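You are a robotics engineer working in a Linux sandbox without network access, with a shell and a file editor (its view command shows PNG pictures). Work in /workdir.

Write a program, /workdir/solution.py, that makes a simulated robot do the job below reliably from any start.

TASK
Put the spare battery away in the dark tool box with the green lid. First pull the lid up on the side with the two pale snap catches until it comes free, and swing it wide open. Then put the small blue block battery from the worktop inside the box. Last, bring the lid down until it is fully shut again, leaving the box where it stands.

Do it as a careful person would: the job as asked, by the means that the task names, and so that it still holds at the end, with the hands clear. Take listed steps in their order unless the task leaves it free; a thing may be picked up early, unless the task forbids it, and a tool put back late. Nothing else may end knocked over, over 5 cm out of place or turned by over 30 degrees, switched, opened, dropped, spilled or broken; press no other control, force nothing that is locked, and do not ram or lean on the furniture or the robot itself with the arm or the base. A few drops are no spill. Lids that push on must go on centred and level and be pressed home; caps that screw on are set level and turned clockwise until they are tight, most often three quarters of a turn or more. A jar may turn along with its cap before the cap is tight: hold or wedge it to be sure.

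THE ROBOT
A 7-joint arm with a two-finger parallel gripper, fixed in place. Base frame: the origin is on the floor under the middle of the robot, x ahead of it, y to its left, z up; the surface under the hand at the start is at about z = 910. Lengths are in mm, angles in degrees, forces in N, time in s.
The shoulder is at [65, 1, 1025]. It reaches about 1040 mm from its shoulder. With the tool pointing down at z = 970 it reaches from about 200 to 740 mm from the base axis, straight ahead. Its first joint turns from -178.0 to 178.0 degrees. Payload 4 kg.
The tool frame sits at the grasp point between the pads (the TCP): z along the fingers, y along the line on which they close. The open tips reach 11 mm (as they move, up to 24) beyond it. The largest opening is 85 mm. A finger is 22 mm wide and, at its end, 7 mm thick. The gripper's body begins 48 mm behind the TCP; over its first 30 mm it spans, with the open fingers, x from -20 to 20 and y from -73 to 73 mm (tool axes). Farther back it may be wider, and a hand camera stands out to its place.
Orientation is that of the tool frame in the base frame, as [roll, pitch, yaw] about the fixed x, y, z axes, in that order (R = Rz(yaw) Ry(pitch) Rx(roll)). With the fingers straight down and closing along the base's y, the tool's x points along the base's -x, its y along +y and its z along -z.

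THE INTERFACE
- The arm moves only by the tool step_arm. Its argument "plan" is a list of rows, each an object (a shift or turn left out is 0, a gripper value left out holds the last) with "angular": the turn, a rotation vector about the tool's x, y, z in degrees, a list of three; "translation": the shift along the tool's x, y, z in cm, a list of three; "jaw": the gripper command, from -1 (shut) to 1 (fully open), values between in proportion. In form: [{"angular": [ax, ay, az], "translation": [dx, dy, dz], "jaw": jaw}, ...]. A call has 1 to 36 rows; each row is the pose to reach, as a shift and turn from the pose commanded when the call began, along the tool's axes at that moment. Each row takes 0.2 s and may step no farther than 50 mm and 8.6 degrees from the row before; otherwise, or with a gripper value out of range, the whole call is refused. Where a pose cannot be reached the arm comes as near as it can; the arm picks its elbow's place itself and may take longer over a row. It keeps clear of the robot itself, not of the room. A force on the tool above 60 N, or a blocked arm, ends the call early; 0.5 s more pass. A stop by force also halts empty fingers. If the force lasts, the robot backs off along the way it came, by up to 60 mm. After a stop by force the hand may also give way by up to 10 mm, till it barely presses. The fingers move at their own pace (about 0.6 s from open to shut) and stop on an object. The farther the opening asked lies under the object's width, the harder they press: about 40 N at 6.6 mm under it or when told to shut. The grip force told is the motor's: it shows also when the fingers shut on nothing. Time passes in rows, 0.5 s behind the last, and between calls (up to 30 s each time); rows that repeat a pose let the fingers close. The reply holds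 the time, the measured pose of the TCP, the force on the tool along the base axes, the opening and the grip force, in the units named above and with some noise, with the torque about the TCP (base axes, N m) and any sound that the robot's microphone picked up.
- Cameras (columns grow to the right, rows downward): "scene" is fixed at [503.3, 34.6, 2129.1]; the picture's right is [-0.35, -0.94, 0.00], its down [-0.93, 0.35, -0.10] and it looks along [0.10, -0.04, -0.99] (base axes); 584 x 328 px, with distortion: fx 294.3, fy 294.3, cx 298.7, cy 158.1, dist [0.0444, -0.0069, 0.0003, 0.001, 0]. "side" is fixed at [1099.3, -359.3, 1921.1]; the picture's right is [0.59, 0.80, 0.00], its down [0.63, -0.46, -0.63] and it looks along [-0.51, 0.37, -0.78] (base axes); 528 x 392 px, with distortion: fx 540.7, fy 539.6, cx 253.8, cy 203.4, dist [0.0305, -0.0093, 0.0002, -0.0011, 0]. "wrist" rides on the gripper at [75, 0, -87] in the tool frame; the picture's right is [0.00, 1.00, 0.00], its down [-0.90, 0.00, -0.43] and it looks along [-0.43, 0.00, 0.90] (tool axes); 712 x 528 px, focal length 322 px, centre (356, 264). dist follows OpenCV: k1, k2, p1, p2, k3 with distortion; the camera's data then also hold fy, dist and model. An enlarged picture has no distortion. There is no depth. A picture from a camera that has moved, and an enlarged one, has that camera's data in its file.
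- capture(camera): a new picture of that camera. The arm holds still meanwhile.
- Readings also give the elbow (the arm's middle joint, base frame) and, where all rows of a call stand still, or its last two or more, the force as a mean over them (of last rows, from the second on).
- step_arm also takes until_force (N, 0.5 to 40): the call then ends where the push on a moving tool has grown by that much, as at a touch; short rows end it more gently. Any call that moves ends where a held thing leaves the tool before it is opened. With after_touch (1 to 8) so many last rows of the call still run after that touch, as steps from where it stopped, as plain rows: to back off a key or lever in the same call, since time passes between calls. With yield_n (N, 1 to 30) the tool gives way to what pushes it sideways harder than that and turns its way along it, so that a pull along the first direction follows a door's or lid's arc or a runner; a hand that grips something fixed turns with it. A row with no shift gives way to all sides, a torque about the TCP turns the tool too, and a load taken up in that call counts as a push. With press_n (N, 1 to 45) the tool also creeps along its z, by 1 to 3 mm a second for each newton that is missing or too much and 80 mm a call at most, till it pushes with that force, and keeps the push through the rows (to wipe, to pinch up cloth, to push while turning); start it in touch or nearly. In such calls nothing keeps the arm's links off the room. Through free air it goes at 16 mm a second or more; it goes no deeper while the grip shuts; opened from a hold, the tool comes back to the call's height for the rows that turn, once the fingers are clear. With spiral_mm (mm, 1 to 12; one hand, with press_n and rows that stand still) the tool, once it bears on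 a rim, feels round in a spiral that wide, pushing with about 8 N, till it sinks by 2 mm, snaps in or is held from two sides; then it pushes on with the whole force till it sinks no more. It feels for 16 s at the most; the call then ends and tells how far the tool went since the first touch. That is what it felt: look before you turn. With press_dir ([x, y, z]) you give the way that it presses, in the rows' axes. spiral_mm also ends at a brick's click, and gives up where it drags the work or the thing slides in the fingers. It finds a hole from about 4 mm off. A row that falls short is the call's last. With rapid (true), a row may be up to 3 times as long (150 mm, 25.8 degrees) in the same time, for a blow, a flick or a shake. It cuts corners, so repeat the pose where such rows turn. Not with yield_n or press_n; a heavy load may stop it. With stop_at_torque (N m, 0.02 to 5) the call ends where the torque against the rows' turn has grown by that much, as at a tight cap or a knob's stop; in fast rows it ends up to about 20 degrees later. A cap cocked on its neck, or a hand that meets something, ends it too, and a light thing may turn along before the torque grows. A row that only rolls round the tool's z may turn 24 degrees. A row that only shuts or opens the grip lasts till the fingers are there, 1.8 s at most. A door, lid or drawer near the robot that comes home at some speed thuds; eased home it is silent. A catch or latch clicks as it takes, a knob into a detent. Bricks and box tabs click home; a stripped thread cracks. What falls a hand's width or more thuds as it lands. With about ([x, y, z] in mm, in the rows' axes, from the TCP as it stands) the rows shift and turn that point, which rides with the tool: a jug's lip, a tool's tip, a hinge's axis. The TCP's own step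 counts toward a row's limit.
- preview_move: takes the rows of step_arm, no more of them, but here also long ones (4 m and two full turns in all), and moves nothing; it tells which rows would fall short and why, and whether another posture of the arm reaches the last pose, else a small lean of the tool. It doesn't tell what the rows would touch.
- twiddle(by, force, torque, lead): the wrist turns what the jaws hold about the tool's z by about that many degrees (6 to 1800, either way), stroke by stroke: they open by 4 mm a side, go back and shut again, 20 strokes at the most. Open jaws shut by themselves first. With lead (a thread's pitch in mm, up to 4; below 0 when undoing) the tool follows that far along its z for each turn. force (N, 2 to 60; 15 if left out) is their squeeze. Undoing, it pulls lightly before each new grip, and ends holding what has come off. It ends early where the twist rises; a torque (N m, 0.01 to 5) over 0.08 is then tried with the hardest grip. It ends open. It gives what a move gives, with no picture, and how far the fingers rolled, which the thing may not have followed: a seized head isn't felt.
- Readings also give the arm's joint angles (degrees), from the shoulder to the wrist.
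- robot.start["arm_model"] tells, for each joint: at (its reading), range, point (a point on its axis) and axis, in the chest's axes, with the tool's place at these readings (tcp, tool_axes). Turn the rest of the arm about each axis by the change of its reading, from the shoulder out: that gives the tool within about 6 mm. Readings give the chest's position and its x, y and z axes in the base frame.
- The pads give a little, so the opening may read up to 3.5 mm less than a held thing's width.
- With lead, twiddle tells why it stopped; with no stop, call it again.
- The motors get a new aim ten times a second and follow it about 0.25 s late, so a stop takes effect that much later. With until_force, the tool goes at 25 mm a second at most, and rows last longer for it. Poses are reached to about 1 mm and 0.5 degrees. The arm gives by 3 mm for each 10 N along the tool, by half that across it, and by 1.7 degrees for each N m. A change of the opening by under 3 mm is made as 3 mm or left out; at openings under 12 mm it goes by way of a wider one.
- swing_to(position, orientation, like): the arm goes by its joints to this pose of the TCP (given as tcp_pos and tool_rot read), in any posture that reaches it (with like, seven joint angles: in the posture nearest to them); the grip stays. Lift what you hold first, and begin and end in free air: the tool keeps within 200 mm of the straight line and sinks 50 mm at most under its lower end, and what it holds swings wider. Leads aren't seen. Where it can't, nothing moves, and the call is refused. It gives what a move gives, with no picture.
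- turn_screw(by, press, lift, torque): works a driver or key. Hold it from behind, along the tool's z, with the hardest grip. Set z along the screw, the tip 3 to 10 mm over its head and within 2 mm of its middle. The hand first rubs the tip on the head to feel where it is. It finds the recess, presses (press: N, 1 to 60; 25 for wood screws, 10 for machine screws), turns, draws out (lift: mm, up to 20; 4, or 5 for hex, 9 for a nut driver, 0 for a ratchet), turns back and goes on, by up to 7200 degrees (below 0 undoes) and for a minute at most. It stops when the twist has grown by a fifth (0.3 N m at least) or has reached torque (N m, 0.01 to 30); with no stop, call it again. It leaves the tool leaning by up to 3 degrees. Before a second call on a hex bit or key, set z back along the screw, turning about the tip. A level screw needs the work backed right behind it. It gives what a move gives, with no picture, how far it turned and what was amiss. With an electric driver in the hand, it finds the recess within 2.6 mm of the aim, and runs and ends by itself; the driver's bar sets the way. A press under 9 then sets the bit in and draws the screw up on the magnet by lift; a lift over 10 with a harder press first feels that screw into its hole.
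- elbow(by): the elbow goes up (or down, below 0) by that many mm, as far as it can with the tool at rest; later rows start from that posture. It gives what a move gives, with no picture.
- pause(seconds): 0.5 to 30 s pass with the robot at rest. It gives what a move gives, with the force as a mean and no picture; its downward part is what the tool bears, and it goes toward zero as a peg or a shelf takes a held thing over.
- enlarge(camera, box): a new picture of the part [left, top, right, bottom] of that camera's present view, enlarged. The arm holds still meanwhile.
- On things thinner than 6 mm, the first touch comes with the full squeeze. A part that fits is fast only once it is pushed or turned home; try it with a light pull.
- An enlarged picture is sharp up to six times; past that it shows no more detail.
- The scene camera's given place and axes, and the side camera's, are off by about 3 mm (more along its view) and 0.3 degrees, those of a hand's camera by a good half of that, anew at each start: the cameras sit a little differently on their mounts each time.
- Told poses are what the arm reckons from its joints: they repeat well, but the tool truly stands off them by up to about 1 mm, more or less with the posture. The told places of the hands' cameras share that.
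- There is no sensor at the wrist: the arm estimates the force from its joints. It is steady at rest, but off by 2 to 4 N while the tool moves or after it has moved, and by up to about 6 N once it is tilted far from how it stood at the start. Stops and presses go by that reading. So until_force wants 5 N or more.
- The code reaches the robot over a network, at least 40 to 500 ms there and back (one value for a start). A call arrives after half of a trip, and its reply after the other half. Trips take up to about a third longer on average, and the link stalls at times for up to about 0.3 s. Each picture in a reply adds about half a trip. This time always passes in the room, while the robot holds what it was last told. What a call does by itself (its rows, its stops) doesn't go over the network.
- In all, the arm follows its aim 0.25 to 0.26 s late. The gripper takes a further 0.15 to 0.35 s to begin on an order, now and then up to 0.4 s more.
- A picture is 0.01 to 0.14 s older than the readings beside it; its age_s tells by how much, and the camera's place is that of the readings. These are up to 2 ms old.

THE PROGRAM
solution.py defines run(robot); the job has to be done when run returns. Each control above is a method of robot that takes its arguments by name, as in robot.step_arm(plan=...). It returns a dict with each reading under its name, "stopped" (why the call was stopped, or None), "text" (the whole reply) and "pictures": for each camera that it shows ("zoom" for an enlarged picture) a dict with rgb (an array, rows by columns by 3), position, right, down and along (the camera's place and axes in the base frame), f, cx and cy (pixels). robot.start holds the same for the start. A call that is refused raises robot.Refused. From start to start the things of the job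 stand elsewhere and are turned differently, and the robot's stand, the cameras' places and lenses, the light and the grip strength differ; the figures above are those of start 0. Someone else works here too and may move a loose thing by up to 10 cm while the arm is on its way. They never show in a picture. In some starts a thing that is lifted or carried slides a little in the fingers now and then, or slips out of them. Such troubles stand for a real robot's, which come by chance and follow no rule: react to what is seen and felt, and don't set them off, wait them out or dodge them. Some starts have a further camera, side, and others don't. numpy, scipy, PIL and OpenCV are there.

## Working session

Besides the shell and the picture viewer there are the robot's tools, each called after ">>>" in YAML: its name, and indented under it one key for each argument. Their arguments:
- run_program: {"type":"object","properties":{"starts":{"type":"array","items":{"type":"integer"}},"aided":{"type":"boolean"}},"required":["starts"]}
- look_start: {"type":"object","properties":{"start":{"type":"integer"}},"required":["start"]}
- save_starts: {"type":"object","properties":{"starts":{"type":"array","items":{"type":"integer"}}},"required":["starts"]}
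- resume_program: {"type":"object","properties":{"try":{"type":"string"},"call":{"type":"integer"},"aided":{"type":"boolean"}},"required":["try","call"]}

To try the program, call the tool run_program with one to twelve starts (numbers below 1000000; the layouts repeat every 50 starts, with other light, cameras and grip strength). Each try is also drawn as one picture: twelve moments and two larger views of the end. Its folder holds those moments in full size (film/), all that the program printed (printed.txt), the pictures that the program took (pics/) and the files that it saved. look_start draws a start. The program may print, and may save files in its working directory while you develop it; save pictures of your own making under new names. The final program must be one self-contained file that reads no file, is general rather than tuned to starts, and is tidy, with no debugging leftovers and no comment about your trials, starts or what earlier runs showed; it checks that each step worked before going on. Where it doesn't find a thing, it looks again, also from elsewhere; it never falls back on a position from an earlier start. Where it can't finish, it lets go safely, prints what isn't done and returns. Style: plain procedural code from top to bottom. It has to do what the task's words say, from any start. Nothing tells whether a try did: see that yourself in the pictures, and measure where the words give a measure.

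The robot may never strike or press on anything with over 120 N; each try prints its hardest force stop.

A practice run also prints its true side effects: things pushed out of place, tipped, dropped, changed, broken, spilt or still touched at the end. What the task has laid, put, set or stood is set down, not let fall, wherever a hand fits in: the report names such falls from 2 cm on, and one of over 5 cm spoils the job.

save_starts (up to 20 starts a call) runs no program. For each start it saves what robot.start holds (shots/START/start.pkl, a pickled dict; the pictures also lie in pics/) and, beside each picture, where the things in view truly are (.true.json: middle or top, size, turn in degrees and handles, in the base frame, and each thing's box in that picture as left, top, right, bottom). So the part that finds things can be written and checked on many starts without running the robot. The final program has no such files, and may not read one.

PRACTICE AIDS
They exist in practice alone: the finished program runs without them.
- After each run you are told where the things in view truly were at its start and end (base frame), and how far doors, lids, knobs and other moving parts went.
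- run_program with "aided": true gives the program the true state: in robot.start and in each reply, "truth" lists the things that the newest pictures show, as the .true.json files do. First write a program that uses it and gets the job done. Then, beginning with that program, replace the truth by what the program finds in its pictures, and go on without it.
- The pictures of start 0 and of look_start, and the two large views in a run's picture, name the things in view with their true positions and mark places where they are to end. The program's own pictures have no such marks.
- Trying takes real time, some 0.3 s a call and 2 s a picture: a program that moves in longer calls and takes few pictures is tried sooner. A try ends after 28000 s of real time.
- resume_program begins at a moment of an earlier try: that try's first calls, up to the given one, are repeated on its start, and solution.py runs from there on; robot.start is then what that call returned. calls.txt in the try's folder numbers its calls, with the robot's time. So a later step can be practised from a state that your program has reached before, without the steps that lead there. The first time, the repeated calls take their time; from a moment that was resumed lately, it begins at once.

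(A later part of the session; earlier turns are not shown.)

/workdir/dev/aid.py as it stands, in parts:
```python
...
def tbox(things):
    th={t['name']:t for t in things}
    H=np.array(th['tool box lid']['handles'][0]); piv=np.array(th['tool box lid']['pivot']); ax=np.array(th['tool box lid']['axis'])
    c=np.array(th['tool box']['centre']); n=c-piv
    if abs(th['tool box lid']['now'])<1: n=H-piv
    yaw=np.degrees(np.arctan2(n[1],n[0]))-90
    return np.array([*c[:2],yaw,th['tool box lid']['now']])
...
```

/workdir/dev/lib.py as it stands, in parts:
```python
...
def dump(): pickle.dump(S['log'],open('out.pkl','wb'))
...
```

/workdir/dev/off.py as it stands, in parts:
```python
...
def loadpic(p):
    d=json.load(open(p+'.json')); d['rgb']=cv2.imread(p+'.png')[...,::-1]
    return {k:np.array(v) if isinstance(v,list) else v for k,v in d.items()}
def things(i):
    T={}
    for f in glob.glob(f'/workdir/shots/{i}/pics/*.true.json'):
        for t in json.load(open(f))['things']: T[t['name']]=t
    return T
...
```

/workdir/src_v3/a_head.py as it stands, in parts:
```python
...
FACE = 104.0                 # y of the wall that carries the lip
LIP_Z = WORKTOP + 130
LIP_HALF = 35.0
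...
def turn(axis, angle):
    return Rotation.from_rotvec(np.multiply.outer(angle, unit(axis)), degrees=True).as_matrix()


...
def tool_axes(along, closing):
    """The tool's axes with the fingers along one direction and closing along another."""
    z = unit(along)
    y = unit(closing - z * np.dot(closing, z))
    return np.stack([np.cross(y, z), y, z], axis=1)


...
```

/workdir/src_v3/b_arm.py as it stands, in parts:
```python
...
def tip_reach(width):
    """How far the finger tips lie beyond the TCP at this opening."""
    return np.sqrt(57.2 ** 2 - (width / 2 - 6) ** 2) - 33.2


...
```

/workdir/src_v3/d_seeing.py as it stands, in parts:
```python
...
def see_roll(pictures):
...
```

```bash
cd /workdir && ls shots | tr '\n' ' '; echo; ls shots/18 shots/18/* | head -20; cat dev/q8.py; echo ------; cat dev/off.py; echo ------; cat dev/trace.py; echo -----; cat dev/q7.py; ls runs | tail -25
```

```text
0 1 10 11 12 13 14 15 16 17 18 19 2 20 21 22 23 24 25 26 27 28 29 3 30 31 32 33 34 35 36 37 38 39 4 5 6 7 8 9 
shots/18/start.pkl

shots/18:
pics
start.pkl

shots/18/pics:
000_scene.json
000_scene.png
000_scene.true.json
000_side.json
000_side.png
000_side.true.json
000_wrist.json
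000_wrist.png
000_wrist.true.json
exec(open('/workdir/dev/off.py').read())
LAY=pickle.load(open('/workdir/dev/lay40.pkl','rb'))
for i in map(int,sys.argv[1:]):
    b,r,_,_=LAY[i]; job=mkjob(i,b,r); print(i,b,r)
    for flip in (1,-1):
      for tilt in (0,8,15,25,35,50):
        row=[]
        for lean in (-30,-20,-10,0,10,20,30):
            g=span_grip(tilt,lean,flip); sp=[]
            for end in (69,103):
                ang=[0]+list(np.linspace(0,end,10))+[end]; poses=[grip_pose(b,g,a,k in (0,len(ang)-1)) for k,a in enumerate(ang)]
                sh=hand_points(g['open'])
                gap=min(hand_gap(job,a,p,sh)[0] for p,a in zip(poses,ang))
                sp.append(posture_for(job,poses,ang)[1] if gap>-12 else -1)
            row.append('%3d/%2d/%2d'%(gap,*sp))
        print('%2d %2d'%(flip,tilt),' | '.join(row))
------
import glob,pickle,json,time,sys,os
for f in sorted(glob.glob(os.environ.get('SRC','/workdir/src')+'/*.py')): exec(compile(open(f).read(),f,'exec'))
exec(open('/workdir/dev/aid.py').read())
_lg,_hg=lip_grip,handle_grip
def lip_grip(side,slant,dip,flip,shift): return dict(_lg(side,slant,dip,flip,shift),name=(side*slant,dip,flip,shift))
def handle_grip(lean,tilt,flip): return dict(_hg(lean,tilt,flip),name=('handle',lean,tilt,flip))
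def loadpic(p):
    d=json.load(open(p+'.json')); d['rgb']=cv2.imread(p+'.png')[...,::-1]
    return {k:np.array(v) if isinstance(v,list) else v for k,v in d.items()}
def things(i):
    T={}
    for f in glob.glob(f'/workdir/shots/{i}/pics/*.true.json'):
        for t in json.load(open(f))['things']: T[t['name']]=t
    return T
def mkjob(i,box,roll):
    s=pickle.load(open(f'/workdir/shots/{i}/start.pkl','rb')); arm=read_arm(s); p,R,_,_=forward(arm,SURVEY[None])
    return dict(arm=arm,joints=SURVEY.copy(),pose=(p[0],R[0]),dice=np.random.default_rng(0),box=np.array(box,float),roll=np.array(roll,float),load=None,width=44,balance=BALANCE,grips=lid_grips(),fits=[])
------


# ---- development tracing
import pickle,time as _t
np.set_printoptions(precision=1,suppress=True,linewidth=200)
_J={}; _LOG=[]; _OUT=open('trace.txt','w')
def _p(*a): print(*a,file=_OUT,flush=True)
def _short(v):
        if 'rgb' in v: return '<pic>'
        if 'robot' in v: return ''
        if 'name' in v: return str(v['name'])
        return '{'+' '.join(f'{k}={_short(x)}' for k,x in v.items())+'}'
    if isinstance(v,np.ndarray): return str(v) if v.size<=7 else '<arr>'
    if isinstance(v,(list,tuple)): return '('+' '.join(_short(x) for x in v)+')' if len(v)<=4 else f'<{len(v)}>'
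    if isinstance(v,(float,np.floating)): return f'{v:.1f}'
    return str(v)
def _truth(job):
    if 'truth' not in job['robot'].start: return ''
    th={t['name']:t for t in job['robot'].capture(camera='scene')['truth']}
    return 'TRUE lid %s box %s %s bat %s'%(th.get('tool box lid',{}).get('now'),th.get('tool box',{}).get('centre'),th.get('tool box',{}).get('yaw'),[th.get('new battery',{}).get(k) for k in('centre','yaw','tilt')])
_depth=[0]
def _wrap(name,tr=False,args=True):
    f=globals()[name]
    def g(*a,**k):
        t=_t.process_time(); _depth[0]+=1
        try: r=f(*a,**k)
        finally: _depth[0]-=1
        job=a[0] if isinstance(a[0],dict) and 'robot' in a[0] else None
        _p(' '*_depth[0]+name,_short(a) if args else '','->',_short(r),f'[{_t.process_time()-t:.1f}s]',('box %s'%job['box']+' '+_truth(job)) if tr else '')
        return r
    globals()[name]=g
for _n in 'box_spots see_box see_shut_box see_roll catch_votes moved_box see_battery plan_picking plan_lid plan_swing free_spots hand_angle'.split(): _wrap(_n)
for _n in 'swing_lid check_box find_battery pick_up lower_and_release work_lid find_catches'.split(): _wrap(_n,True,False)
_travel=travel
def travel(job,goal):
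    n=_J.get('n',0); r=_travel(job,goal); _p(' '*_depth[0]+'travel',r,_J['n']-n,'calls',job['pose'][0],goal.round()); return r
_note=note
def note(job,reply,aim=None):
    _note(job,reply,aim); _J['n']=_J.get('n',0)+1; tx=reply.get('text','')
    extra=' | '.join(l for l in tx.split('\n') if l.split(':')[0] not in ('time_s','tcp_pos','tool_rot','wrist_force','ft_torque','width','gripper_force','joint angles','elbow','chest position','chest axes','mean force',"joints allow a turn about the tool's z of") and l.strip())
    if _J['n']>1 and (reply.get('stopped') or extra or reply['gripper_force']>3): _p(' '*_depth[0]+'   . t',reply['time_s'],reply['tcp_pos'],'w',reply['width'],'F',reply['wrist_force'],reply.get('stopped') or '',extra[:200])
_snapshot=snapshot
def snapshot(job,camera='wrist'):
    pic=_snapshot(job,camera); _LOG.append(dict(pic=dict(pic),camera=camera,box=None if job['box'] is None else job['box'].copy(),roll=job['roll'],pose=job['pose'])); _p(' '*_depth[0]+'picture',len(_LOG)-1,camera); return pic
_run=run
def run(robot):
    try: _run(robot)
    finally: pickle.dump(_LOG,open('out.pkl','wb'))
_lg,_hg=lip_grip,handle_grip
def lip_grip(side,slant,dip,flip,shift): return dict(_lg(side,slant,dip,flip,shift),name=(side*slant,dip,flip,shift))
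def handle_grip(lean,tilt,flip): return dict(_hg(lean,tilt,flip),name=('handle',lean,tilt,flip))
-----
exec(open('/workdir/dev/off.py').read())
LAY=pickle.load(open('/workdir/dev/lay40.pkl','rb'))
for i in map(int,sys.argv[1:]):
    b,r,_,_=LAY[i]; job=mkjob(i,b,r); print(i,b,r)
    for flip in (1,-1):
      for dip in (0,10,20,28,35,42,46,50,55):
        row=[]
        for slant in (60,64,68,72,76,78,80):
            g=lip_grip(-1,slant,dip,flip,-LIP_HALF)
            ang=[0]+list(np.linspace(0,69,10))+[69]; poses=[grip_pose(b,g,a,k in (0,len(ang)-1)) for k,a in enumerate(ang)]
            sh=hand_points(g['open'])
            P=[p[0]+sh@p[1].T for p in poses]
            bg=min(box_gap(b,a,p).min() for p,a in zip(P,ang)); rg=min(room_gap(job,p).min() for p in P)
            gap=min(hand_gap(job,a,p,sh)[0] for p,a in zip(poses,ang))
            sp=posture_for(job,poses,ang)[1] if gap>-12 else -1
            row.append('%3d/%3d/%3d/%2d'%(bg,rg,gap,sp))
        print(flip,'%2d'%dip,' | '.join(row))
036_start183
036_start184
037_start175
038_start213
038_start225
039_start185
039_start186
039_start187
039_start188
039_start189
039_start275
039_start302
039_start310
039_start312
039_start320
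040_start40
040_start41
040_start42
040_start43
040_start44
040_start45
040_start46
040_start47
040_start48
040_start49
```

>>> save_starts:
  starts: [40,41,42,43,44,45,46,47,48,49]

```text
shots/40: start.pkl, pics/000_scene.true.json, pics/000_wrist.true.json, pics/000_side.true.json
shots/41: start.pkl, pics/000_scene.true.json, pics/000_wrist.true.json, pics/000_side.true.json
shots/42: start.pkl, pics/000_scene.true.json, pics/000_wrist.true.json, pics/000_side.true.json
shots/43: start.pkl, pics/000_scene.true.json, pics/000_wrist.true.json, pics/000_side.true.json
shots/44: start.pkl, pics/000_scene.true.json, pics/000_wrist.true.json, pics/000_side.true.json
shots/45: start.pkl, pics/000_scene.true.json, pics/000_wrist.true.json, pics/000_side.true.json
shots/46: start.pkl, pics/000_scene.true.json, pics/000_wrist.true.json, pics/000_side.true.json
shots/47: start.pkl, pics/000_scene.true.json, pics/000_wrist.true.json, pics/000_side.true.json
shots/48: start.pkl, pics/000_scene.true.json, pics/000_wrist.true.json, pics/000_side.true.json
shots/49: start.pkl, pics/000_scene.true.json, pics/000_wrist.true.json, pics/000_side.true.json
```

```bash
cd /workdir && python3 - <<'E'
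import json,glob
for i in (18,22,34,40,47):
    T={}
    for f in glob.glob(f'shots/{i}/pics/*.true.json'):
        for t in json.load(open(f))['things']: T[t['name']]=t
    print(i)
    for n,t in T.items():
        if 'tool' in n or 'roll' in n or i==40: print('  ',{k:v for k,v in t.items() if k not in('box',)})
E
cat dev/aid.py; python3 -c "
import pickle
L=pickle.load(open('/workdir/dev/lay40.pkl','rb'))
for i in (18,22,34): print(i,L[i])"; grep -l lay40 dev/*.py
```

```text
18
   {'name': 'tool box lid', 'centre': [824.0, -172.0, 1077.0], 'handles': [[847.0, -276.0, 1040.0]], 'moves': 'turns', 'axis': [-0.98, -0.21, 0.0], 'pivot': [802.0, -67.0, 1034.0], 'now': -0.0, 'shut_open': [0.0, 105.0]}
   {'name': 'tool box', 'centre': [824.0, -171.0, 971.0], 'size': [400.0, 208.0, 123.0], 'yaw': 12.0, 'tilt': 0, 'foot_top_z': [910.0, 1033.0]}
22
   {'name': 'tool box lid', 'centre': [725.0, -209.0, 1077.0], 'handles': [[756.0, -310.0, 1040.0]], 'moves': 'turns', 'axis': [-0.96, -0.29, 0.0], 'pivot': [695.0, -106.0, 1034.0], 'now': -0.0, 'shut_open': [0.0, 105.0]}
   {'name': 'tool box', 'centre': [725.0, -208.0, 971.0], 'size': [400.0, 208.0, 123.0], 'yaw': 17.0, 'tilt': 0, 'foot_top_z': [910.0, 1033.0]}
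   {'name': 'kitchen roll', 'centre': [730.0, -460.0, 1042.0], 'size': [120.0, 114.0, 228.0], 'yaw': -90.0, 'tilt': 0, 'foot_top_z': [928.0, 1156.0]}
34
   {'name': 'tool box lid', 'centre': [724.0, -121.0, 1077.0], 'handles': [[830.0, -122.0, 1040.0]], 'moves': 'turns', 'axis': [-0.01, -1.0, 0.0], 'pivot': [617.0, -120.0, 1034.0], 'now': -0.0, 'shut_open': [0.0, 105.0]}
   {'name': 'tool box', 'centre': [723.0, -121.0, 971.0], 'size': [400.0, 208.0, 123.0], 'yaw': 89.0, 'tilt': 0, 'foot_top_z': [910.0, 1033.0]}
40
   {'name': 'tool box lid', 'centre': [514.0, -135.0, 1077.0], 'handles': [[618.0, -157.0, 1040.0]], 'moves': 'turns', 'axis': [-0.21, -0.98, 0.0], 'pivot': [409.0, -113.0, 1034.0], 'now': -0.0, 'shut_open': [0.0, 105.0]}
   {'name': 'new battery', 'centre': [420.0, 268.0, 918.0], 'size': [49.0, 26.0, 17.0], 'yaw': -2.0, 'tilt': 0, 'foot_top_z': [910.0, 927.0]}
   {'name': 'tool box', 'centre': [513.0, -135.0, 971.0], 'size': [400.0, 208.0, 123.0], 'yaw': 78.0, 'tilt': 0, 'foot_top_z': [910.0, 1033.0]}
   {'name': 'roasting trivet', 'centre': [695.0, 200.0, 922.0], 'size': [182.0, 348.0, 27.0], 'yaw': -90.0, 'tilt': 0, 'foot_top_z': [909.0, 936.0]}
47
   {'name': 'tool box lid', 'centre': [772.0, -138.0, 1077.0], 'handles': [[828.0, -228.0, 1040.0]], 'moves': 'turns', 'axis': [-0.85, -0.53, 0.0], 'pivot': [715.0, -47.0, 1034.0], 'now': -0.0, 'shut_open': [0.0, 105.0]}
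   {'name': 'tool box', 'centre': [771.0, -137.0, 971.0], 'size': [400.0, 208.0, 123.0], 'yaw': 32.0, 'tilt': 0, 'foot_top_z': [910.0, 1033.0]}
ROLLS={(784, -90): (680, -460), (780, -86): (780, -460), (680, -106): (680, -410), (585, -70): (780, -410), (500, -240): (730, -460), (751, -143): (730, -460), (796, -158): (730, -510), (824, -146): (730, -460), (659, -225): (780, -460), (668, -155): (680, -460), (491, -167): (730, -460), (752, -150): (730, -410), (529, -40): (730, -410), (707, -200): (730, -510), (548, -117): (680, -460), (862, -151): (780, -460), (757, -95): (680, -410), (741, -114): (730, -410), (824, -171): (730, -460), (642, 23): (680, -410), (682, -122): (730, -460), (788, -61): (730, -460), (725, -208): (730, -460), (811, -94): (780, -410), (604, -221): (730, -510), (766, -160): (780, -460), (667, -150): (680, -410), (772, -107): (780, -510), (557, -175): (680, -460), (599, -173): (730, -460)}
import pickle
np.set_printoptions(precision=1,suppress=True,linewidth=200)
LOG=[]
def tbox(things):
    th={t['name']:t for t in things}
    H=np.array(th['tool box lid']['handles'][0]); piv=np.array(th['tool box lid']['pivot']); ax=np.array(th['tool box lid']['axis'])
    c=np.array(th['tool box']['centre']); n=c-piv
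    if abs(th['tool box lid']['now'])<1: n=H-piv
    yaw=np.degrees(np.arctan2(n[1],n[0]))-90
    return np.array([*c[:2],yaw,th['tool box lid']['now']])
def truth(job,tag=''):
    r=job['robot'].capture(camera='scene'); th={t['name']:t for t in r['truth']}
    rp=job['reply']
    print(tag,'lid',th.get('tool box lid',{}).get('now'),[th.get('tool box',{}).get(k) for k in ('centre','yaw','tilt')],'w',rp['width'],rp['gripper_force'],'F',rp['wrist_force'],'T',rp['ft_torque'],rp['stopped'] if 'stopped' in rp else '')
    return r['truth']
def new_job(robot):
    job=dict(robot=robot,arm=read_arm(robot.start),dice=np.random.default_rng(0),box=None,roll=None,load=None,click=False,balance=BALANCE,grips=lid_grips())
    note(job,robot.start); return job
def aid(job):
    T=job['robot'].start['truth']; th={t['name']:t for t in T}
    job['box']=tbox(T); job['roll']=np.array(ROLLS[min(ROLLS,key=lambda k:np.hypot(*(job['box'][:2]-k)))],float)
def rec(job,pic,tag):
    r=job['robot'].capture(camera='scene')
    LOG.append(dict(tag=tag,pic=pic,truth=r['truth'],pose=job['pose'],roll=job['roll'])); pickle.dump(LOG,open('out.pkl','wb'))
def lift(job):
    p,R=job['pose']
    return move(job,[(p+60*Z,turn(Y,-8)@R),(p+170*Z,turn(Y,-35)@R)],30)
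def lid_corners(box,angle):
    o,A=lid_frame(box,angle)
    return o+np.array(list(itertools.product((-200,200),(-104,104),(RIM,LID_TOP))))@A.T
18 (array([ 824.        , -171.        , -167.84908896,   -0.        ]), array([ 730., -460.]), array([605.,  12., 918.]), -95.0)
22 (array([ 725.        , -208.        , -163.35230391,   -0.        ]), array([ 730., -460.]), array([545.,  27., 918.]), -126.0)
34 (array([ 723.        , -121.        ,  -90.53797273,   -0.        ]), array([ 780., -460.]), array([484.,  81., 918.]), -49.0)
dev/bc.py
dev/cv2x.py
dev/cv3.py
dev/q1.py
dev/q2.py
dev/q3.py
dev/q5.py
dev/q6.py
dev/q7.py
dev/q8.py
dev/rt2.py
```

```bash
cd /workdir && cat src/d_seeing.py src/f_battery.py
```

```text
# ---------------------------------------------------------------- seeing

def project(picture, points):
    """Pixel places of points in a picture; what lies behind the camera lands far outside it."""
    local = (points - np.array(picture["position"])) @ np.array([picture[k] for k in ("right", "down", "along")]).T
    x, y = np.moveaxis(local[..., :2] / local[..., 2:].clip(1), -1, 0)
    k1, k2 = picture.get("dist", (0, 0))[:2]
    square = (x * x + y * y).clip(max=2)
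    bend = 1 + k1 * square + k2 * square ** 2
    return np.stack([picture["cx"] + picture["f"] * x * bend,
                     picture["cy"] + picture.get("fy", picture["f"]) * y * bend], axis=-1) - 0.5


def at_height(picture, pixels, height):
    """Where the rays through these pixels meet a level plane."""
    x = (pixels[..., 0] + 0.5 - picture["cx"]) / picture["f"]
    y = (pixels[..., 1] + 0.5 - picture["cy"]) / picture.get("fy", picture["f"])
    bend = 1 + picture.get("dist", (0,))[0] * (x * x + y * y) * 0.9
    rays = np.stack([x / bend, y / bend, np.ones_like(x)], -1) @ [picture[k] for k in ("right", "down", "along")]
    return picture["position"] + rays * (height - picture["position"][2]) / rays[..., 2:].clip(max=-0.01)


def colours(picture):
    """The picture, smoothed, and scaled so that the pale worktop is 1 in each colour."""
    rgb = cv2.GaussianBlur(np.asarray(picture["rgb"], np.float32), (0, 0), 0.7)
    some = rgb[::4, ::4].reshape(-1, 3)
    pale = some[(some[:, 1] < 1.12 * some[:, 0]) & (some[:, 0] < 1.35 * some[:, 1]) & (some.max(1) < 252)]
    if len(pale) < 100:
        return rgb / 180
    return rgb / np.median(pale[pale.sum(1) >= np.quantile(pale.sum(1), 0.75)], axis=0).clip(60)


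def unhidden(picture, pixels):
    """Which pixels lie in the part of the hand's picture that the fingers never cover."""
    height, width = np.shape(picture["rgb"])[:2]
    return ((pixels > 2) & (pixels < (width - 3, 0.55 * height))).all(-1)


def patches(mask, least):
    """The outlines of the mask's connected parts of at least that many pixels."""
    found = cv2.findContours(mask.astype(np.uint8), cv2.RETR_EXTERNAL, cv2.CHAIN_APPROX_NONE)[0]
    return [outline[:, 0] for outline in found if cv2.contourArea(outline) >= least]


def hull_sides(corners):
    """The outward normals of the corners' convex hull, and how far out each side lies."""
    hull = np.array(corners, float)[cv2.convexHull(np.array(corners, np.float32), returnPoints=False)[:, 0]]
    normals = unit((np.roll(hull, -1, axis=0) - hull)[:, ::-1] * (1, -1))
    return normals, (hull * normals).sum(1)


def beyond_hull(pixels, corners):
    """How far each pixel lies outside the convex hull of the corners; inside counts below zero."""
    normals, offsets = hull_sides(corners)
    return (pixels @ normals.T - offsets).max(1)


def sample(image, pixels):
    places = np.reshape(pixels, (len(pixels), -1, 2)).astype(np.float32)
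    values = cv2.remap(np.ascontiguousarray(image), places, None, cv2.INTER_LINEAR, borderMode=cv2.BORDER_REPLICATE)
    return values.reshape(np.shape(pixels)[:-1] + np.shape(image)[2:])


def sharp_edge(picture, outline):
    """The convex stretches of a patch's outline, each pixel moved to where the colour changes fastest."""
    outline = outline.astype(float)
    normals, offsets = hull_sides(outline)
    depth = outline @ normals.T - offsets
    framed = (outline > 3).all(1) & (outline < np.array(np.shape(picture["rgb"])[1::-1]) - 4).all(1)
    keep = framed & (depth.max(1) > -3)
    if not keep.any():
        return np.zeros((0, 2))
    steps = np.arange(-3.5, 4.6, 0.5)
    lines = outline[keep, None] + steps[:, None] * normals[depth.argmax(1)][keep, None]
    change = np.linalg.norm(np.gradient(sample(colours(picture), lines), axis=1), axis=2)
    weights = (change - 0.6 * change.max(1, keepdims=True)).clip(0) + 1e-9
    return (lines * weights[..., None]).sum(1) / weights.sum(1, keepdims=True)


def lid_outline(picture, share):
    """Pixels on the rim of the largest green patch. Green under this share of the strongest is left out."""
    red, green, blue = cv2.split(colours(picture))
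    excess = green - np.maximum(red, blue)
    mask = excess > 0.022 + 0.07 * green
    if mask.any():
        mask &= excess > share * np.quantile(excess[mask], 0.9)
    mask = cv2.morphologyEx(mask.astype(np.uint8), cv2.MORPH_OPEN, np.ones((3, 3)))
    outlines = patches(mask, 500)
    if not outlines:
        return np.zeros((0, 2))
    outline = max(outlines, key=lambda o: excess[cv2.fillPoly(np.zeros_like(mask), [o], 1) & mask > 0].sum())
    return sharp_edge(picture, outline)[::3]


def lid_shape():
    """Points on the lid in its own frame: a block with rounded corners and shoulders."""
    cos, sin = np.cos(np.linspace(0, np.pi / 2, 5)), np.sin(np.linspace(0, np.pi / 2, 5))
    levels = [(0, 0)] + list(zip(11 - 9 * cos, 38 + 16 * sin))
    quarter = np.array([[186.3 - inset + 13.5 * c, 90.3 - inset + 13.5 * s, RIM + z]
                        for inset, z in levels for c, s in zip(cos, sin)])
    return np.vstack([quarter * (x, y, 1) for x in (1, -1) for y in (1, -1)])


def on_lid(box, points):
    origin, axes = lid_frame(box, box[3])
    return origin + points @ axes.T


def lid_views(pictures, share):
    views = [(picture, lid_outline(picture, share)) for picture in pictures]
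    return [view for view in views if len(view[1]) >= 20]


def fit_box(views, guess, known=None):
    """The box that best explains the lid's outlines, and how well it does so, from 0 to 1.

    A guess with the lid shut keeps it shut. The box leaves a known place only for a clearly better fit.
    """
    shape = lid_shape()

    def misses(box):
        lid = on_lid(box, shape)
        return np.concatenate([beyond_hull(outline, project(picture, lid)) for picture, outline in views])

    def residuals(free):
        box = np.append(free, guess[len(free):])
        return misses(box) if known is None else np.append(misses(box), [(box - known)[:3] * (0.5, 0.5, 2)] * 15)

    free = np.array(guess[:4 if guess[3] else 3], float)
    for scale in (8, 1):
        free = least_squares(residuals, free, loss="cauchy", f_scale=scale, x_scale=[3, 3, 1, 1][:len(free)],
                             ftol=1e-4, max_nfev=30).x
    box = np.append(free, guess[len(free):])
    explained = np.exp(-(misses(box) / 2.5) ** 2)
    rim = sum(cv2.arcLength(cv2.convexHull(project(picture, on_lid(box, shape)).astype(np.float32)), True)
              for picture, _ in views)
    return box, explained.sum() / max(len(explained), rim / 5)


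def see_shut_box(pictures):
    """The shut box, found with no idea of where it is; its catches may be on either long side."""
    fits = []
    for views in (lid_views(pictures, 0), lid_views(pictures, MIRRORED)):
        for picture, outline in views:
            middle, _, yaw = cv2.minAreaRect(at_height(picture, outline, LID_TOP - 15)[:, :2].astype(np.float32))
            fits += [fit_box(views, [*middle, yaw + quarter, 0]) for quarter in (0, 90)]
    box, support = max(fits, key=lambda fit: fit[1], default=(None, 0))
    return box if support > 0.45 else None


def see_box(picture, known):
    """The box near where it was, with its lid at any angle."""
    fits = [fit_box(views, [*known[:3], angle], known if angle else None)
            for views in (lid_views([picture], 0), lid_views([picture], MIRRORED)) if views
            for angle in (0, 35, BALANCE, WIDE)]
    box, support = max((fit for fit in fits if fit[0][3] == 0 or AJAR < fit[0][3] < WIDE + 8), default=(None, 0),
                       key=lambda fit: fit[1] - min(np.linalg.norm((fit[0] - known)[:3]), 40) / 200)
    return np.append(box[:3], min(box[3], WIDE)) if support > 0.6 else None


def moved_box(picture, box):
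    """The box anew if green shows well outside where the lid should be; what the arm hides does not count."""
    pixel = np.linalg.norm(on_lid(box, RIM * Z) - picture["position"]) / picture["f"]
    outline = lid_outline(picture, MIRRORED)
    if np.sum(pixel * beyond_hull(outline, project(picture, on_lid(box, lid_shape()))) > 20) <= 6:
        return None
    seen = see_box(picture, box)
    return seen if seen is not None and box_change(seen, box) > 15 else None


def catch_votes(picture, box):
    """How strongly the picture tells that the catches are on the box's +y side, or below zero on the other.

    Above and below the rim a catch is paler than the wall beside it; a hinge is not.
    """
    origin, axes = box_frame(box)
    eye = (picture["position"] - origin) @ axes
    facing, red, votes = np.sign(eye[1]), colours(picture)[..., 0], 0.0
    for end in (1, -1):
        wall = np.array([[[end * x, facing * (FACE + 4), RIM + z] for x in along for z in heights]
                         for along in ((110, 120, 130), (55, 65, 75)) for heights in ((7, 10, 13), (-8, -13, -18))])
        pixels = project(picture, on_lid(box, wall))
        if facing * unit(eye - wall[0, 4])[1] > 0.14 and unhidden(picture, pixels).all():
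            above, below, lid, body = np.median(sample(red, pixels), axis=1) + 0.01
            votes += facing * np.log(np.sqrt(above * below / (lid * body)) / 1.15)
    return votes


def roll_likeness(picture, places):
    """How much the picture looks like the white roll on its black pole and foot at each place."""
    grey = colours(picture).mean(2)
    around = np.array([heading(angle) for angle in range(0, 360, 20)])

    def greys(points):
        return sample(grey, project(picture, places[:, None] + points))

    top = np.quantile(greys(np.vstack([r * around + ROLL_TOP * Z for r in (36, 53)])), 0.3, axis=1)
    beside = np.median(greys(67 * around + ROLL_TOP * Z), axis=1)
    pole = greys(np.linspace(ROLL_TOP, POLE_TOP - 10, 8)[:, None] * Z).mean(1)
    foot = np.sort(greys(73 * around + (WORKTOP + 12) * Z), axis=1)[:, :7].mean(1)
    return np.minimum(top - pole, top - foot) + (top - beside).clip(-0.15, 0.15)


def see_roll(pictures):
    middle = np.array([700.0, 0.0, 0.0])
    for reach, step in (((300, 700), 8), ((10, 10), 2)):
        grid = np.mgrid[-reach[0]:reach[0] + 1:step, -reach[1]:reach[1] + 1:step, 0:1].reshape(3, -1).T
        likeness = np.mean([roll_likeness(picture, middle + grid).clip(0) for picture in pictures], axis=0)
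        middle = middle + grid[np.argmax(likeness)]
    return middle[:2] if likeness.max() > 0.3 else None


def spot_battery(job, picture):
    """Place and outline of the largest teal patch that lies on the worktop and is no larger than the battery."""
    red, green, blue = cv2.split(colours(picture))
    bluish = ((blue - red > 0.05 + 0.13 * blue) & (blue > green)).astype(np.uint8)
    teal = (blue - red > 0.05 + 0.33 * blue) & (green - red > 0.02 + 0.15 * blue)
    spots = []
    for outline in patches(cv2.morphologyEx(bluish, cv2.MORPH_CLOSE, np.ones((5, 5))), 15):
        if teal[cv2.fillPoly(np.zeros_like(bluish), [outline], 1) > 0].mean() < 0.15:
            continue
        places = at_height(picture, outline, WORKTOP + 10)
        area = cv2.contourArea(cv2.convexHull(places[:, :2].astype(np.float32)))
        if 200 < area < 4000 and worktop_margin(job, places.mean(0)) > -15:
            spots.append((area, places.mean(0), outline))
    return max(spots, key=lambda spot: spot[0])[1:] if spots else (None, None)


def battery_corners(battery):
    corners = np.array(list(itertools.product((-0.5, 0.5), (-0.5, 0.5), (0, 1)))) * battery["size"]
    return battery["foot"] + corners @ turn(Z, battery["yaw"]).T


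def see_battery(job, picture):
    """The battery as it lies on any of its faces, or None where the picture does not show all of it."""
    place, outline = spot_battery(job, picture)
    if place is None or len(outline) < 40:
        return None
    edge = outline[beyond_hull(outline, outline) > -1.5]
    pixel = np.linalg.norm(place - picture["position"]) / picture["f"]

    def battery(free, size, floor):
        return {"foot": np.append(free[:2], floor), "yaw": free[2], "size": size}

    def misses(free, size, floor):
        corners = project(picture, battery_corners(battery(free, size, floor)))
        return pixel * np.append(beyond_hull(edge, corners) + 0.5, [(beyond_hull(corners, edge) - 1.5).clip(0)] * 8)

    floors = [BOX_FLOOR if in_box(job["box"], place) else WORKTOP]
    ring = place + 36 * np.array([heading(angle) for angle in range(0, 360, 15)])
    if floors == [WORKTOP] and dark(picture, ring).mean() > 0.4:
        floors.append(TRIVET_TOP)
    best = 2.2, None
    for order, floor in itertools.product(([0, 1, 2], [0, 2, 1], [1, 2, 0]), floors):
        size = BATTERY[order]
        middle, _, yaw = cv2.minAreaRect(at_height(picture, edge, floor + size[2] / 2)[:, :2].astype(np.float32))
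        for quarter in (0, 90):
            fit = least_squares(misses, [*middle, yaw + quarter], args=(size, floor), loss="soft_l1", max_nfev=20)
            miss = np.abs(fit.fun).mean() + 0.15 * (order[2] != 2)
            best = min(best, (miss, battery(fit.x, size, floor)), key=lambda pair: pair[0])
    return best[1]


def dark(picture, points):
    """Which of the points fall on something dark, as trivets and the hob are."""
    return sample(colours(picture).mean(2), project(picture, points)) < 0.35

# ---------------------------------------------------------------- ways to hold the battery

def battery_grasp(section, bearing, pitch, skew=0):
    """A pinch across a section of the battery of this width and height; a skewed one turns it square as it shuts."""
    return {"width": section[0], "height": section[1], "open": section[0] + 18 + abs(skew) / 3,
            "bearing": bearing + skew, "pitch": pitch}


def battery_pose(foot, height, width, bearing, pitch, back=0.0):
    """The tool's pose round a battery that stands on this point, the fingers pitched toward the bearing."""
    axes = turn(Z, bearing) @ turn(Y, -pitch) @ tool_axes(-Z, -Y)
    past_middle = (height / 2 - 3 - 11 * abs(np.sin(np.radians(pitch)))) / np.cos(np.radians(pitch))
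    return foot + height / 2 * Z + (past_middle - tip_reach(width) - back) * axes[:, 2], axes


def plan_entry(job, foot, grasp, bearing, back):
    """How much room the hand has on a straight way in, with the poses on that way."""
    poses = [battery_pose(foot, grasp["height"], grasp["width"], bearing, grasp["pitch"], part)
             for part in np.linspace(back, 0, 7)]
    places, axes = np.array([pose[0] for pose in poses]), np.array([pose[1] for pose in poses])
    fingers = places[:, None] + finger_points(grasp["open"]) @ poses[0][1].T
    angle = job["box"][3]
    return min(hand_gap(job, angle, (places, axes), hand_points(grasp["open"])).min(),
               box_gap(job["box"], angle, fingers).min()), poses


def rough_ways(job, grasp, spots):
    """For each bearing the two spots where hand and forearm have most room, the best first."""
    ways = []
    for bearing in job["box"][2] + np.arange(0, 360, 15):
        places, axes = battery_pose(spots[:, :3], grasp["height"], grasp["width"], bearing, grasp["pitch"])
        wrists = places - WRIST_LENGTH * axes[:, 2]
        stretch = np.linalg.norm(wrists - 130 * axes[:, 2] - job["arm"]["points"][1], axis=1)
        stretch = np.maximum(stretch, np.linalg.norm(wrists - job["arm"]["points"][1], axis=1))
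        room = np.minimum(hand_gap(job, job["box"][3], (places, axes), hand_points(grasp["open"])),
                          forearm_gap(job, wrists))
        turning = Rotation.from_matrix(job["pose"][1].T @ axes).magnitude()
        scores = (room.clip(max=20) - spots[:, 3] - (stretch - 620).clip(0) / 20 - 2 * turning
                  + worktop_margin(job, places - 130 * axes[:, 2]).clip(max=30) / 4)
        usable = np.flatnonzero((room > 6) & (stretch < 725))
        ways += [(scores[i], spots[i, :3], bearing) for i in usable[np.argsort(-scores[usable])][:2]]
    return sorted(ways, key=lambda way: -way[0])


def plan_setting_down(job, grasp, spots):
    """The best of the spots for this grasp to lay the battery on: the poses in, and the first posture."""
    plans = []
    for score, foot, bearing in rough_ways(job, grasp, spots):
        rise = RIM + 25 - foot[2] if in_box(job["box"], foot) else 50
        gap, poses = plan_entry(job, foot, grasp, bearing, rise / np.cos(np.radians(grasp["pitch"])))
        joints, spare = posture_for(job, poses, [job["box"][3]] * len(poses)) if gap > 6 else (None, 0)
        if joints is not None:
            score += min(spare, 12) + min(gap - 12, 0) - np.abs(joints - job["joints"]) @ JOINT_LEVERS / 250
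            plans.append((score, foot, poses, joints))
        if len(plans) == 10:
            break
    return max(plans, key=lambda plan: plan[0], default=None)


def box_spots(job):
    """Places in the open box, each with its cost: on its floor, or as near to that as the arm gets."""
    origin, axes = box_frame(job["box"])
    grid = np.mgrid[-120:121:15, -30:46:15, 0:1].reshape(3, -1).T
    for height in (0, 15, 30, 42):
        spots = np.column_stack([origin + grid @ axes.T + (BOX_FLOOR + height) * Z, np.abs(grid) @ (0.025, 0.05, 0)])
        if any(plan_setting_down(job, battery_grasp(BATTERY[1:], 0, pitch), spots) for pitch in PITCHES):
            return spots
    return None


def crowding(picture, battery, pose, opening):
    """The share of the open fingers' footprint that falls on other things than the bare worktop."""
    fingers = pose[0] + finger_points(opening + 6) @ pose[1].T
    low = fingers[fingers[:, 2] < CLUTTER]
    points = np.vstack([low, low * (1, 1, 0) + WORKTOP * Z])
    apart = beyond_hull(project(picture, points), project(picture, battery_corners(battery))) > 6
    return np.mean(dark(picture, points) & apart) if len(low) else 0.0


def plan_picking(job, battery, picture, spots):
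    """The best grasp of the battery that can also lay it on one of the spots: its first posture, and the way on."""
    ways, best = [], None
    for quarter, pitch, skew in itertools.product(range(4), PITCHES, (0, 18, -18)):
        grasp = battery_grasp(battery["size"][[1 - quarter % 2, 2]], battery["yaw"] + 90 * quarter, pitch, skew)
        gap, poses = plan_entry(job, battery["foot"], grasp, grasp["bearing"], 80)
        if gap > 4:
            cost = grasp["width"] / 3 + abs(pitch - 10) / 8 + 3 * abs(skew)
            cost += 60 * crowding(picture, battery, poses[-1], grasp["open"])
            ways.append((min(gap, 15) + min(worktop_margin(job, poses[0][0]), 30) / 4 - cost, grasp, poses))
    for score, grasp, poses in sorted(ways, key=lambda way: -way[0]):
        if best and best[0] > score + 42:
            break
        joints, spare = posture_for(job, poses, [job["box"][3]] * len(poses))
        if joints is None:
            continue
        onward = plan_setting_down(dict(job, joints=joints, pose=poses[0]), grasp, spots)
        if onward and (not best or score + min(spare, 12) + onward[0] > best[0]):
            best = score + min(spare, 12) + onward[0], grasp, joints, onward
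    return best
```

```bash
cd /workdir && ls runs/040_start40 runs/040_start40/pics | head -30; cat > dev/l50.py <<'E'
exec(open('/workdir/dev/off.py').read())
LAY=pickle.load(open('/workdir/dev/lay40.pkl','rb'))
print(type(LAY),len(LAY))
L={i:LAY[i] for i in range(40)}
for i in range(40,50):
    T=things(i)
    ps=sorted(glob.glob(f'/workdir/runs/040_start{i}/pics/*.png'))
    w=[p for p in ps if 'wrist' in p and not os.path.basename(p).startswith('000')][0]; s=[p for p in ps if 'scene' in p and not os.path.basename(p).startswith('000')][0]
    r=see_roll([loadpic(w[:-4]),loadpic(s[:-4])])
    b=tbox(list(T.values())); bt=T.get('new battery',{})
    L[i]=(b,r,np.array(bt.get('centre',[0,0,0])),bt.get('yaw'))
    print(i,L[i],T.get('kitchen roll',{}).get('centre'))
pickle.dump(L,open('/workdir/dev/lay50.pkl','wb'))
E
python3 dev/l50.py
```

```text
runs/040_start40:
calls.txt
film
film.png
pics
printed.txt
solution.py

runs/040_start40/pics:
000_scene.json
000_scene.png
000_side.json
000_side.png
000_wrist.json
000_wrist.png
007_wrist.json
007_wrist.png
009_scene.json
009_scene.png
018_wrist.json
018_wrist.png
022_wrist.json
022_wrist.png
025_scene.json
025_scene.png
032_wrist.json
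032_wrist.png
047_scene.json
047_scene.png
059_scene.json
<class 'dict'> 40
40 (array([ 513. , -135. , -101.9,   -0. ]), array([ 678., -460.]), array([420., 268., 918.]), -2.0) None
41 (array([ 647. ,  -83. , -181.1,   -0. ]), array([ 768., -504.]), array([578., 177., 918.]), -168.0) None
42 (array([ 671., -194., -195.,   -0.]), array([ 774., -512.]), array([537., 225., 918.]), -70.0) None
43 (array([ 693. , -182. , -154.8,   -0. ]), array([ 734., -504.]), array([455., 186., 918.]), 43.0) None
44 (array([ 591. ,  -75. , -178.9,   -0. ]), array([ 778., -500.]), array([494., 181., 918.]), 71.0) None
45 (array([ 606. , -241. , -162.5,   -0. ]), array([ 730., -504.]), array([566., -41., 918.]), -25.0) None
46 (array([ 635. , -101. , -182.2,   -0. ]), array([ 770., -458.]), array([497., 292., 918.]), -64.0) None
47 (array([ 771., -137., -148.,   -0.]), array([ 784., -458.]), array([480., 248., 918.]), -127.0) None
48 (array([ 615. , -162. ,   -4.3,   -0. ]), array([ 724., -510.]), array([394.,  31., 918.]), 101.0) None
49 (array([ 719. , -161. ,  -14.4,   -0. ]), array([ 734., -462.]), array([501.,  30., 918.]), -151.0) None
```

```bash
cd /workdir && cat > dev/span.py <<'E'
def span_grip(tilt, lean, flip):
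    tilted = turn(X, -tilt)
    axes = tilted @ turn(Y, -lean) @ tool_axes(-Z, flip * X)
    width = 2 * LIP_HALF * np.cos(np.radians(lean))
    corner = np.array([0, FACE, LIP_Z - max(9 - tilt / 5, 0)])
    tips = corner + tilted @ (0, 11, 0) + LIP_HALF * abs(np.sin(np.radians(lean))) * axes[:, 2]
    return {"pose": (tips - tip_reach(width) * axes[:, 2], axes), "out": 10 * Y + 22 * tilted[:, 2], "on lip": True,
            "width": width, "open": 85, "cost": 20 + abs(tilt - 15) / 10 + abs(lean) / 3, "name": ('span',tilt,lean,flip)}
E
sed -i 's/lay40/lay50/' dev/q7.py dev/q8.py; sed -i "1a exec(open('/workdir/dev/span.py').read())" dev/q8.py; (python3 dev/q8.py 40 47 > /tmp/q8.txt &  python3 dev/q7.py 47 40 > /tmp/q7.txt; wait); cat /tmp/q8.txt /tmp/q7.txt; nproc
```

```text
40 [ 513.  -135.  -101.9   -0. ] [ 678. -460.]
 1  0  -6/17/ 3 |  -7/15/ 0 |  -2/16/ 0 |  -1/18/ 0 |  -2/20/ 0 |  -7/19/ 0 |  -6/20/ 0
 1  8  -5/ 0/ 0 |  -3/ 0/ 0 |   3/ 0/ 0 |   5/ 0/ 0 |   3/ 0/ 0 |  -3/ 6/ 0 |  -5/10/ 0
 1 15  -4/ 0/ 0 |   0/ 0/ 0 |   8/ 0/ 0 |  12/ 0/ 0 |   8/ 0/ 0 |   0/ 0/ 0 |  -4/ 0/ 0
 1 25  -3/ 0/ 0 |   3/ 0/ 0 |  13/ 0/ 0 |  21/ 0/ 0 |  13/ 0/ 0 |   3/ 0/ 0 |  -3/ 0/ 0
 1 35  -3/ 0/ 0 |   7/ 0/ 0 |  18/ 0/ 0 |  29/ 0/ 0 |  18/ 0/ 0 |   7/ 0/ 0 |  -3/ 0/ 0
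 1 50  -3/ 0/ 0 |  10/ 0/ 0 |  24/ 0/ 0 |  40/ 0/ 0 |  24/ 0/ 0 |  10/ 0/ 0 |  -3/ 0/ 0
-1  0  -6/16/ 4 |  -7/13/ 0 |  -2/13/ 0 |  -1/10/ 0 |  -2/11/ 0 |  -7/19/ 0 |  -6/20/ 0
-1  8  -5/ 0/ 0 |  -3/ 0/ 0 |   3/ 0/ 0 |   5/ 0/ 0 |   3/ 0/ 0 |  -3/ 5/ 0 |  -5/10/ 0
-1 15  -4/ 0/ 0 |   0/ 0/ 0 |   8/ 0/ 0 |  12/ 0/ 0 |   8/ 0/ 0 |   0/ 0/ 0 |  -4/ 0/ 0
-1 25  -3/ 0/ 0 |   3/ 0/ 0 |  13/ 0/ 0 |  21/ 0/ 0 |  13/ 0/ 0 |   3/ 0/ 0 |  -3/ 0/ 0
-1 35  -3/ 0/ 0 |   7/ 0/ 0 |  18/ 0/ 0 |  29/ 0/ 0 |  18/ 0/ 0 |   7/ 0/ 0 |  -3/ 0/ 0
-1 50  -3/ 0/ 0 |  10/ 0/ 0 |  24/ 0/ 0 |  40/ 0/ 0 |  24/ 0/ 0 |  10/ 0/ 0 |  -3/ 0/ 0
47 [ 771. -137. -148.   -0.] [ 784. -458.]
 1  0  -6/ 0/ 0 |  -7/ 0/ 0 |  -2/ 0/ 0 |  -1/ 0/ 0 |  -2/ 0/ 0 |  -7/ 0/ 0 |  -6/ 0/ 0
 1  8  -5/ 0/ 0 |  -3/ 0/ 0 |   3/ 0/ 0 |   5/ 0/ 0 |   3/ 0/ 0 |  -3/ 0/ 0 |  -5/ 0/ 0
 1 15  -9/ 0/ 0 |   0/ 0/ 0 |   8/ 0/ 0 |  12/ 0/ 0 |   8/ 0/ 0 |   0/ 0/ 0 |  -4/ 0/ 0
 1 25 -21/-1/-1 |  -6/ 0/ 0 |  13/ 0/ 0 |  21/ 0/ 0 |  13/ 0/ 0 |   3/ 0/ 0 |  -3/ 0/ 0
 1 35 -27/-1/-1 |  -8/ 0/ 0 |  17/ 0/ 0 |  29/ 0/ 0 |  18/ 0/ 0 |   7/ 0/ 0 |  -3/ 0/ 0
 1 50 -45/-1/-1 | -20/-1/-1 |  17/ 0/ 0 |  40/ 0/ 0 |  24/ 0/ 0 |  10/ 0/ 0 |  -3/ 0/ 0
-1  0  -6/ 0/ 0 |  -7/ 0/ 0 |  -2/ 0/ 0 |  -1/ 0/ 0 |  -2/ 0/ 0 |  -7/ 0/ 0 |  -6/ 0/ 0
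-1  8  -5/ 0/ 0 |  -3/ 0/ 0 |   3/ 0/ 0 |   5/ 0/ 0 |   3/ 0/ 0 |  -3/ 0/ 0 |  -5/ 0/ 0
-1 15  -4/ 0/ 0 |   0/ 0/ 0 |   8/ 0/ 0 |  12/ 0/ 0 |   8/ 0/ 0 |   0/ 0/ 0 |  -4/ 0/ 0
-1 25  -3/ 0/ 0 |   3/ 0/ 0 |  13/ 0/ 0 |  21/ 0/ 0 |  13/ 0/ 0 |   3/ 0/ 0 |  -3/ 0/ 0
-1 35 -12/-1/-1 |   7/ 0/ 0 |  18/ 0/ 0 |  29/ 0/ 0 |  18/ 0/ 0 |   7/ 0/ 0 |  -3/ 0/ 0
-1 50 -45/-1/-1 | -20/-1/-1 |  17/ 0/ 0 |  40/ 0/ 0 |  24/ 0/ 0 |  10/ 0/ 0 |  -3/ 0/ 0
47 [ 771. -137. -148.   -0.] [ 784. -458.]
1  0 -16/-13/-43/-1 | -19/-15/-30/-1 | -19/-13/-19/-1 | -19/ -9/-19/-1 | -19/ -3/-19/-1 | -19/  0/-19/-1 | -19/  4/-19/-1
1 10 -16/-13/-45/-1 | -23/-15/-31/-1 | -24/-14/-24/-1 | -24/ -9/-24/-1 | -25/ -3/-25/-1 | -25/  0/-25/-1 | -25/  4/-25/-1
1 20 -13/-11/-49/-1 | -14/-13/-35/-1 | -17/-12/-21/-1 | -17/ -8/-17/-1 | -19/ -2/-19/-1 | -20/  0/-20/-1 | -20/  4/-20/-1
1 28   0/ -8/-55/-1 |   0/-10/-40/-1 |  -3/ -9/-26/-1 |  -4/ -6/-12/-1 |  -4/ -1/ -4/ 0 |  -5/  2/ -5/ 0 |  -5/  5/ -5/ 0
1 35  13/ -4/-57/-1 |   9/ -6/-47/-1 |   9/ -6/-32/-1 |   8/ -3/-17/-1 |   5/  1/ -2/ 0 |   3/  4/  3/ 0 |   0/  7/  0/ 0
1 42  18/  1/-48/-1 |  15/  0/-43/-1 |  12/  0/-32/-1 |   8/  1/-18/-1 |   5/  5/ -4/ 0 |   3/  7/  2/ 0 |   1/ 10/  1/ 0
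1 46  18/  5/-39/-1 |  15/  3/-34/-1 |  12/  3/-27/-1 |   8/  4/-15/-1 |   5/  8/ -1/ 0 |   3/ 10/  3/ 0 |   1/ 13/  1/ 0
1 50  19/  9/-39/-1 |  15/  7/-28/-1 |  12/  7/-19/-1 |   8/  9/ -8/ 0 |   5/ 12/  3/ 0 |   3/ 14/  3/ 0 |   1/ 17/  1/ 0
1 55  19/ 16/-36/-1 |  16/ 14/-23/-1 |  12/ 14/-10/ 0 |   9/ 15/  0/ 0 |   5/ 18/  5/ 0 |   3/ 20/  3/ 0 |   1/ 22/  1/ 0
-1  0   9/-53/-53/-1 |   1/-60/-60/-1 |   0/-54/-54/-1 |  -7/-40/-40/-1 | -11/-33/-33/-1 | -15/-34/-34/-1 | -18/-33/-33/-1
-1 10   9/-56/-56/-1 |   1/-60/-60/-1 |  -2/-59/-59/-1 |  -8/-47/-47/-1 | -11/-33/-33/-1 | -15/-34/-34/-1 | -18/-33/-33/-1
-1 20   9/-57/-57/-1 |   2/-59/-59/-1 |   1/-59/-59/-1 |  -3/-48/-48/-1 | -11/-36/-36/-1 | -15/-31/-31/-1 | -18/-31/-31/-1
-1 28  18/-56/-56/-1 |  12/-60/-60/-1 |   4/-59/-59/-1 |  -3/-49/-49/-1 |  -7/-37/-37/-1 |  -8/-30/-30/-1 |  -8/-27/-27/-1
-1 35  18/-53/-57/-1 |  13/-60/-60/-1 |   6/-57/-57/-1 |   4/-49/-49/-1 |   4/-36/-36/-1 |   3/-30/-30/-1 |   0/-25/-25/-1
-1 42  18/-52/-52/-1 |  15/-56/-56/-1 |  12/-59/-59/-1 |   8/-47/-47/-1 |   5/-34/-34/-1 |   3/-30/-30/-1 |   1/-26/-26/-1
-1 46  18/-49/-49/-1 |  15/-51/-51/-1 |  12/-55/-55/-1 |   8/-47/-47/-1 |   5/-37/-37/-1 |   3/-30/-30/-1 |   1/-24/-24/-1
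-1 50  19/-44/-44/-1 |  15/-46/-46/-1 |  12/-46/-46/-1 |   8/-38/-38/-1 |   5/-31/-31/-1 |   3/-27/-27/-1 |   1/-24/-24/-1
-1 55  19/-37/-37/-1 |  16/-38/-38/-1 |  12/-36/-36/-1 |   9/-27/-27/-1 |   5/-24/-24/-1 |   3/-21/-21/-1 |   1/-18/-18/-1
40 [ 513.  -135.  -101.9   -0. ] [ 678. -460.]
1  0 -16/ 23/-67/-1 | -19/ 28/-79/-1 | -19/ 34/-87/-1 | -19/ 36/-85/-1 | -19/ 36/-70/-1 | -19/ 36/-62/-1 | -19/ 36/-53/-1
1 10 -16/ 19/-65/-1 | -23/ 24/-75/-1 | -24/ 31/-83/-1 | -24/ 41/-83/-1 | -25/ 51/-70/-1 | -25/ 51/-61/-1 | -25/ 51/-53/-1
1 20 -13/ 20/-52/-1 | -14/ 25/-63/-1 | -17/ 32/-71/-1 | -17/ 41/-73/-1 | -19/ 52/-65/-1 | -20/ 58/-58/-1 | -20/ 64/-50/-1
1 28   0/ 24/-39/-1 |   0/ 29/-50/-1 |  -3/ 36/-48/-1 |  -4/ 45/-45/-1 |  -4/ 55/-42/-1 |  -5/ 61/-41/-1 |  -5/ 66/-40/-1
1 35  13/ 31/-24/-1 |   9/ 35/-27/-1 |   9/ 42/-25/-1 |   8/ 50/-25/-1 |   5/ 60/-22/-1 |   3/ 65/-19/-1 |   0/ 71/-15/-1
1 42  18/ 40/  1/ 0 |  15/ 44/  0/ 0 |  12/ 50/  0/ 0 |   8/ 58/  1/ 0 |   5/ 67/  5/ 0 |   3/ 72/  3/ 0 |   1/ 77/  1/ 0
1 46  18/ 46/ 17/ 0 |  15/ 50/ 15/ 0 |  12/ 56/ 12/ 0 |   8/ 63/  8/ 0 |   5/ 72/  5/ 0 |   3/ 77/  3/ 0 |   1/ 82/  1/ 0
1 50  19/ 54/ 19/ 0 |  15/ 57/ 15/ 0 |  12/ 63/ 12/ 0 |   8/ 70/  8/ 0 |   5/ 78/  5/ 0 |   3/ 83/  3/ 0 |   1/ 88/  1/ 0
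1 55  19/ 65/ 19/ 0 |  16/ 68/ 16/ 0 |  12/ 73/ 12/ 0 |   9/ 80/  9/ 0 |   5/ 88/  5/ 0 |   3/ 92/  3/ 0 |   1/ 97/  1/ 0
-1  0   9/ 36/-67/-1 |   1/ 36/-79/-1 |   0/ 36/-87/-1 |  -7/ 32/-85/-1 | -11/ 24/-70/-1 | -15/ 21/-62/-1 | -18/ 18/-53/-1
-1 10   9/ 48/-65/-1 |   1/ 44/-75/-1 |  -2/ 35/-83/-1 |  -8/ 27/-83/-1 | -11/ 19/-70/-1 | -15/ 16/-61/-1 | -18/ 14/-53/-1
-1 20   9/ 53/-52/-1 |   2/ 43/-63/-1 |   1/ 35/-71/-1 |  -3/ 27/-73/-1 | -11/ 19/-65/-1 | -15/ 17/-58/-1 | -18/ 14/-50/-1
-1 28  18/ 55/-39/-1 |  12/ 46/-50/-1 |   4/ 38/-48/-1 |  -3/ 31/-45/-1 |  -7/ 24/-42/-1 |  -8/ 21/-41/-1 |  -8/ 19/-40/-1
-1 35  18/ 60/-24/-1 |  13/ 51/-27/-1 |   6/ 44/-25/-1 |   4/ 37/-25/-1 |   4/ 30/-22/-1 |   3/ 28/-19/-1 |   0/ 26/-15/-1
-1 42  18/ 66/  1/ 0 |  15/ 58/  0/ 0 |  12/ 52/  0/ 0 |   8/ 46/  1/ 0 |   5/ 40/  5/ 0 |   3/ 37/  3/ 0 |   1/ 35/  1/ 0
-1 46  18/ 71/ 17/ 0 |  15/ 64/ 15/ 0 |  12/ 57/ 12/ 0 |   8/ 52/  8/ 0 |   5/ 46/  5/ 0 |   3/ 44/  3/ 0 |   1/ 42/  1/ 0
-1 50  19/ 76/ 19/ 0 |  15/ 70/ 15/ 0 |  12/ 64/ 12/ 0 |   8/ 59/  8/ 0 |   5/ 53/  5/ 0 |   3/ 52/  3/ 0 |   1/ 50/  1/ 0
-1 55  19/ 85/ 19/ 0 |  16/ 79/ 16/ 0 |  12/ 73/ 12/ 0 |   9/ 69/  9/ 0 |   5/ 64/  5/ 0 |   3/ 62/  3/ 0 |   1/ 61/  1/ 0
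2
```

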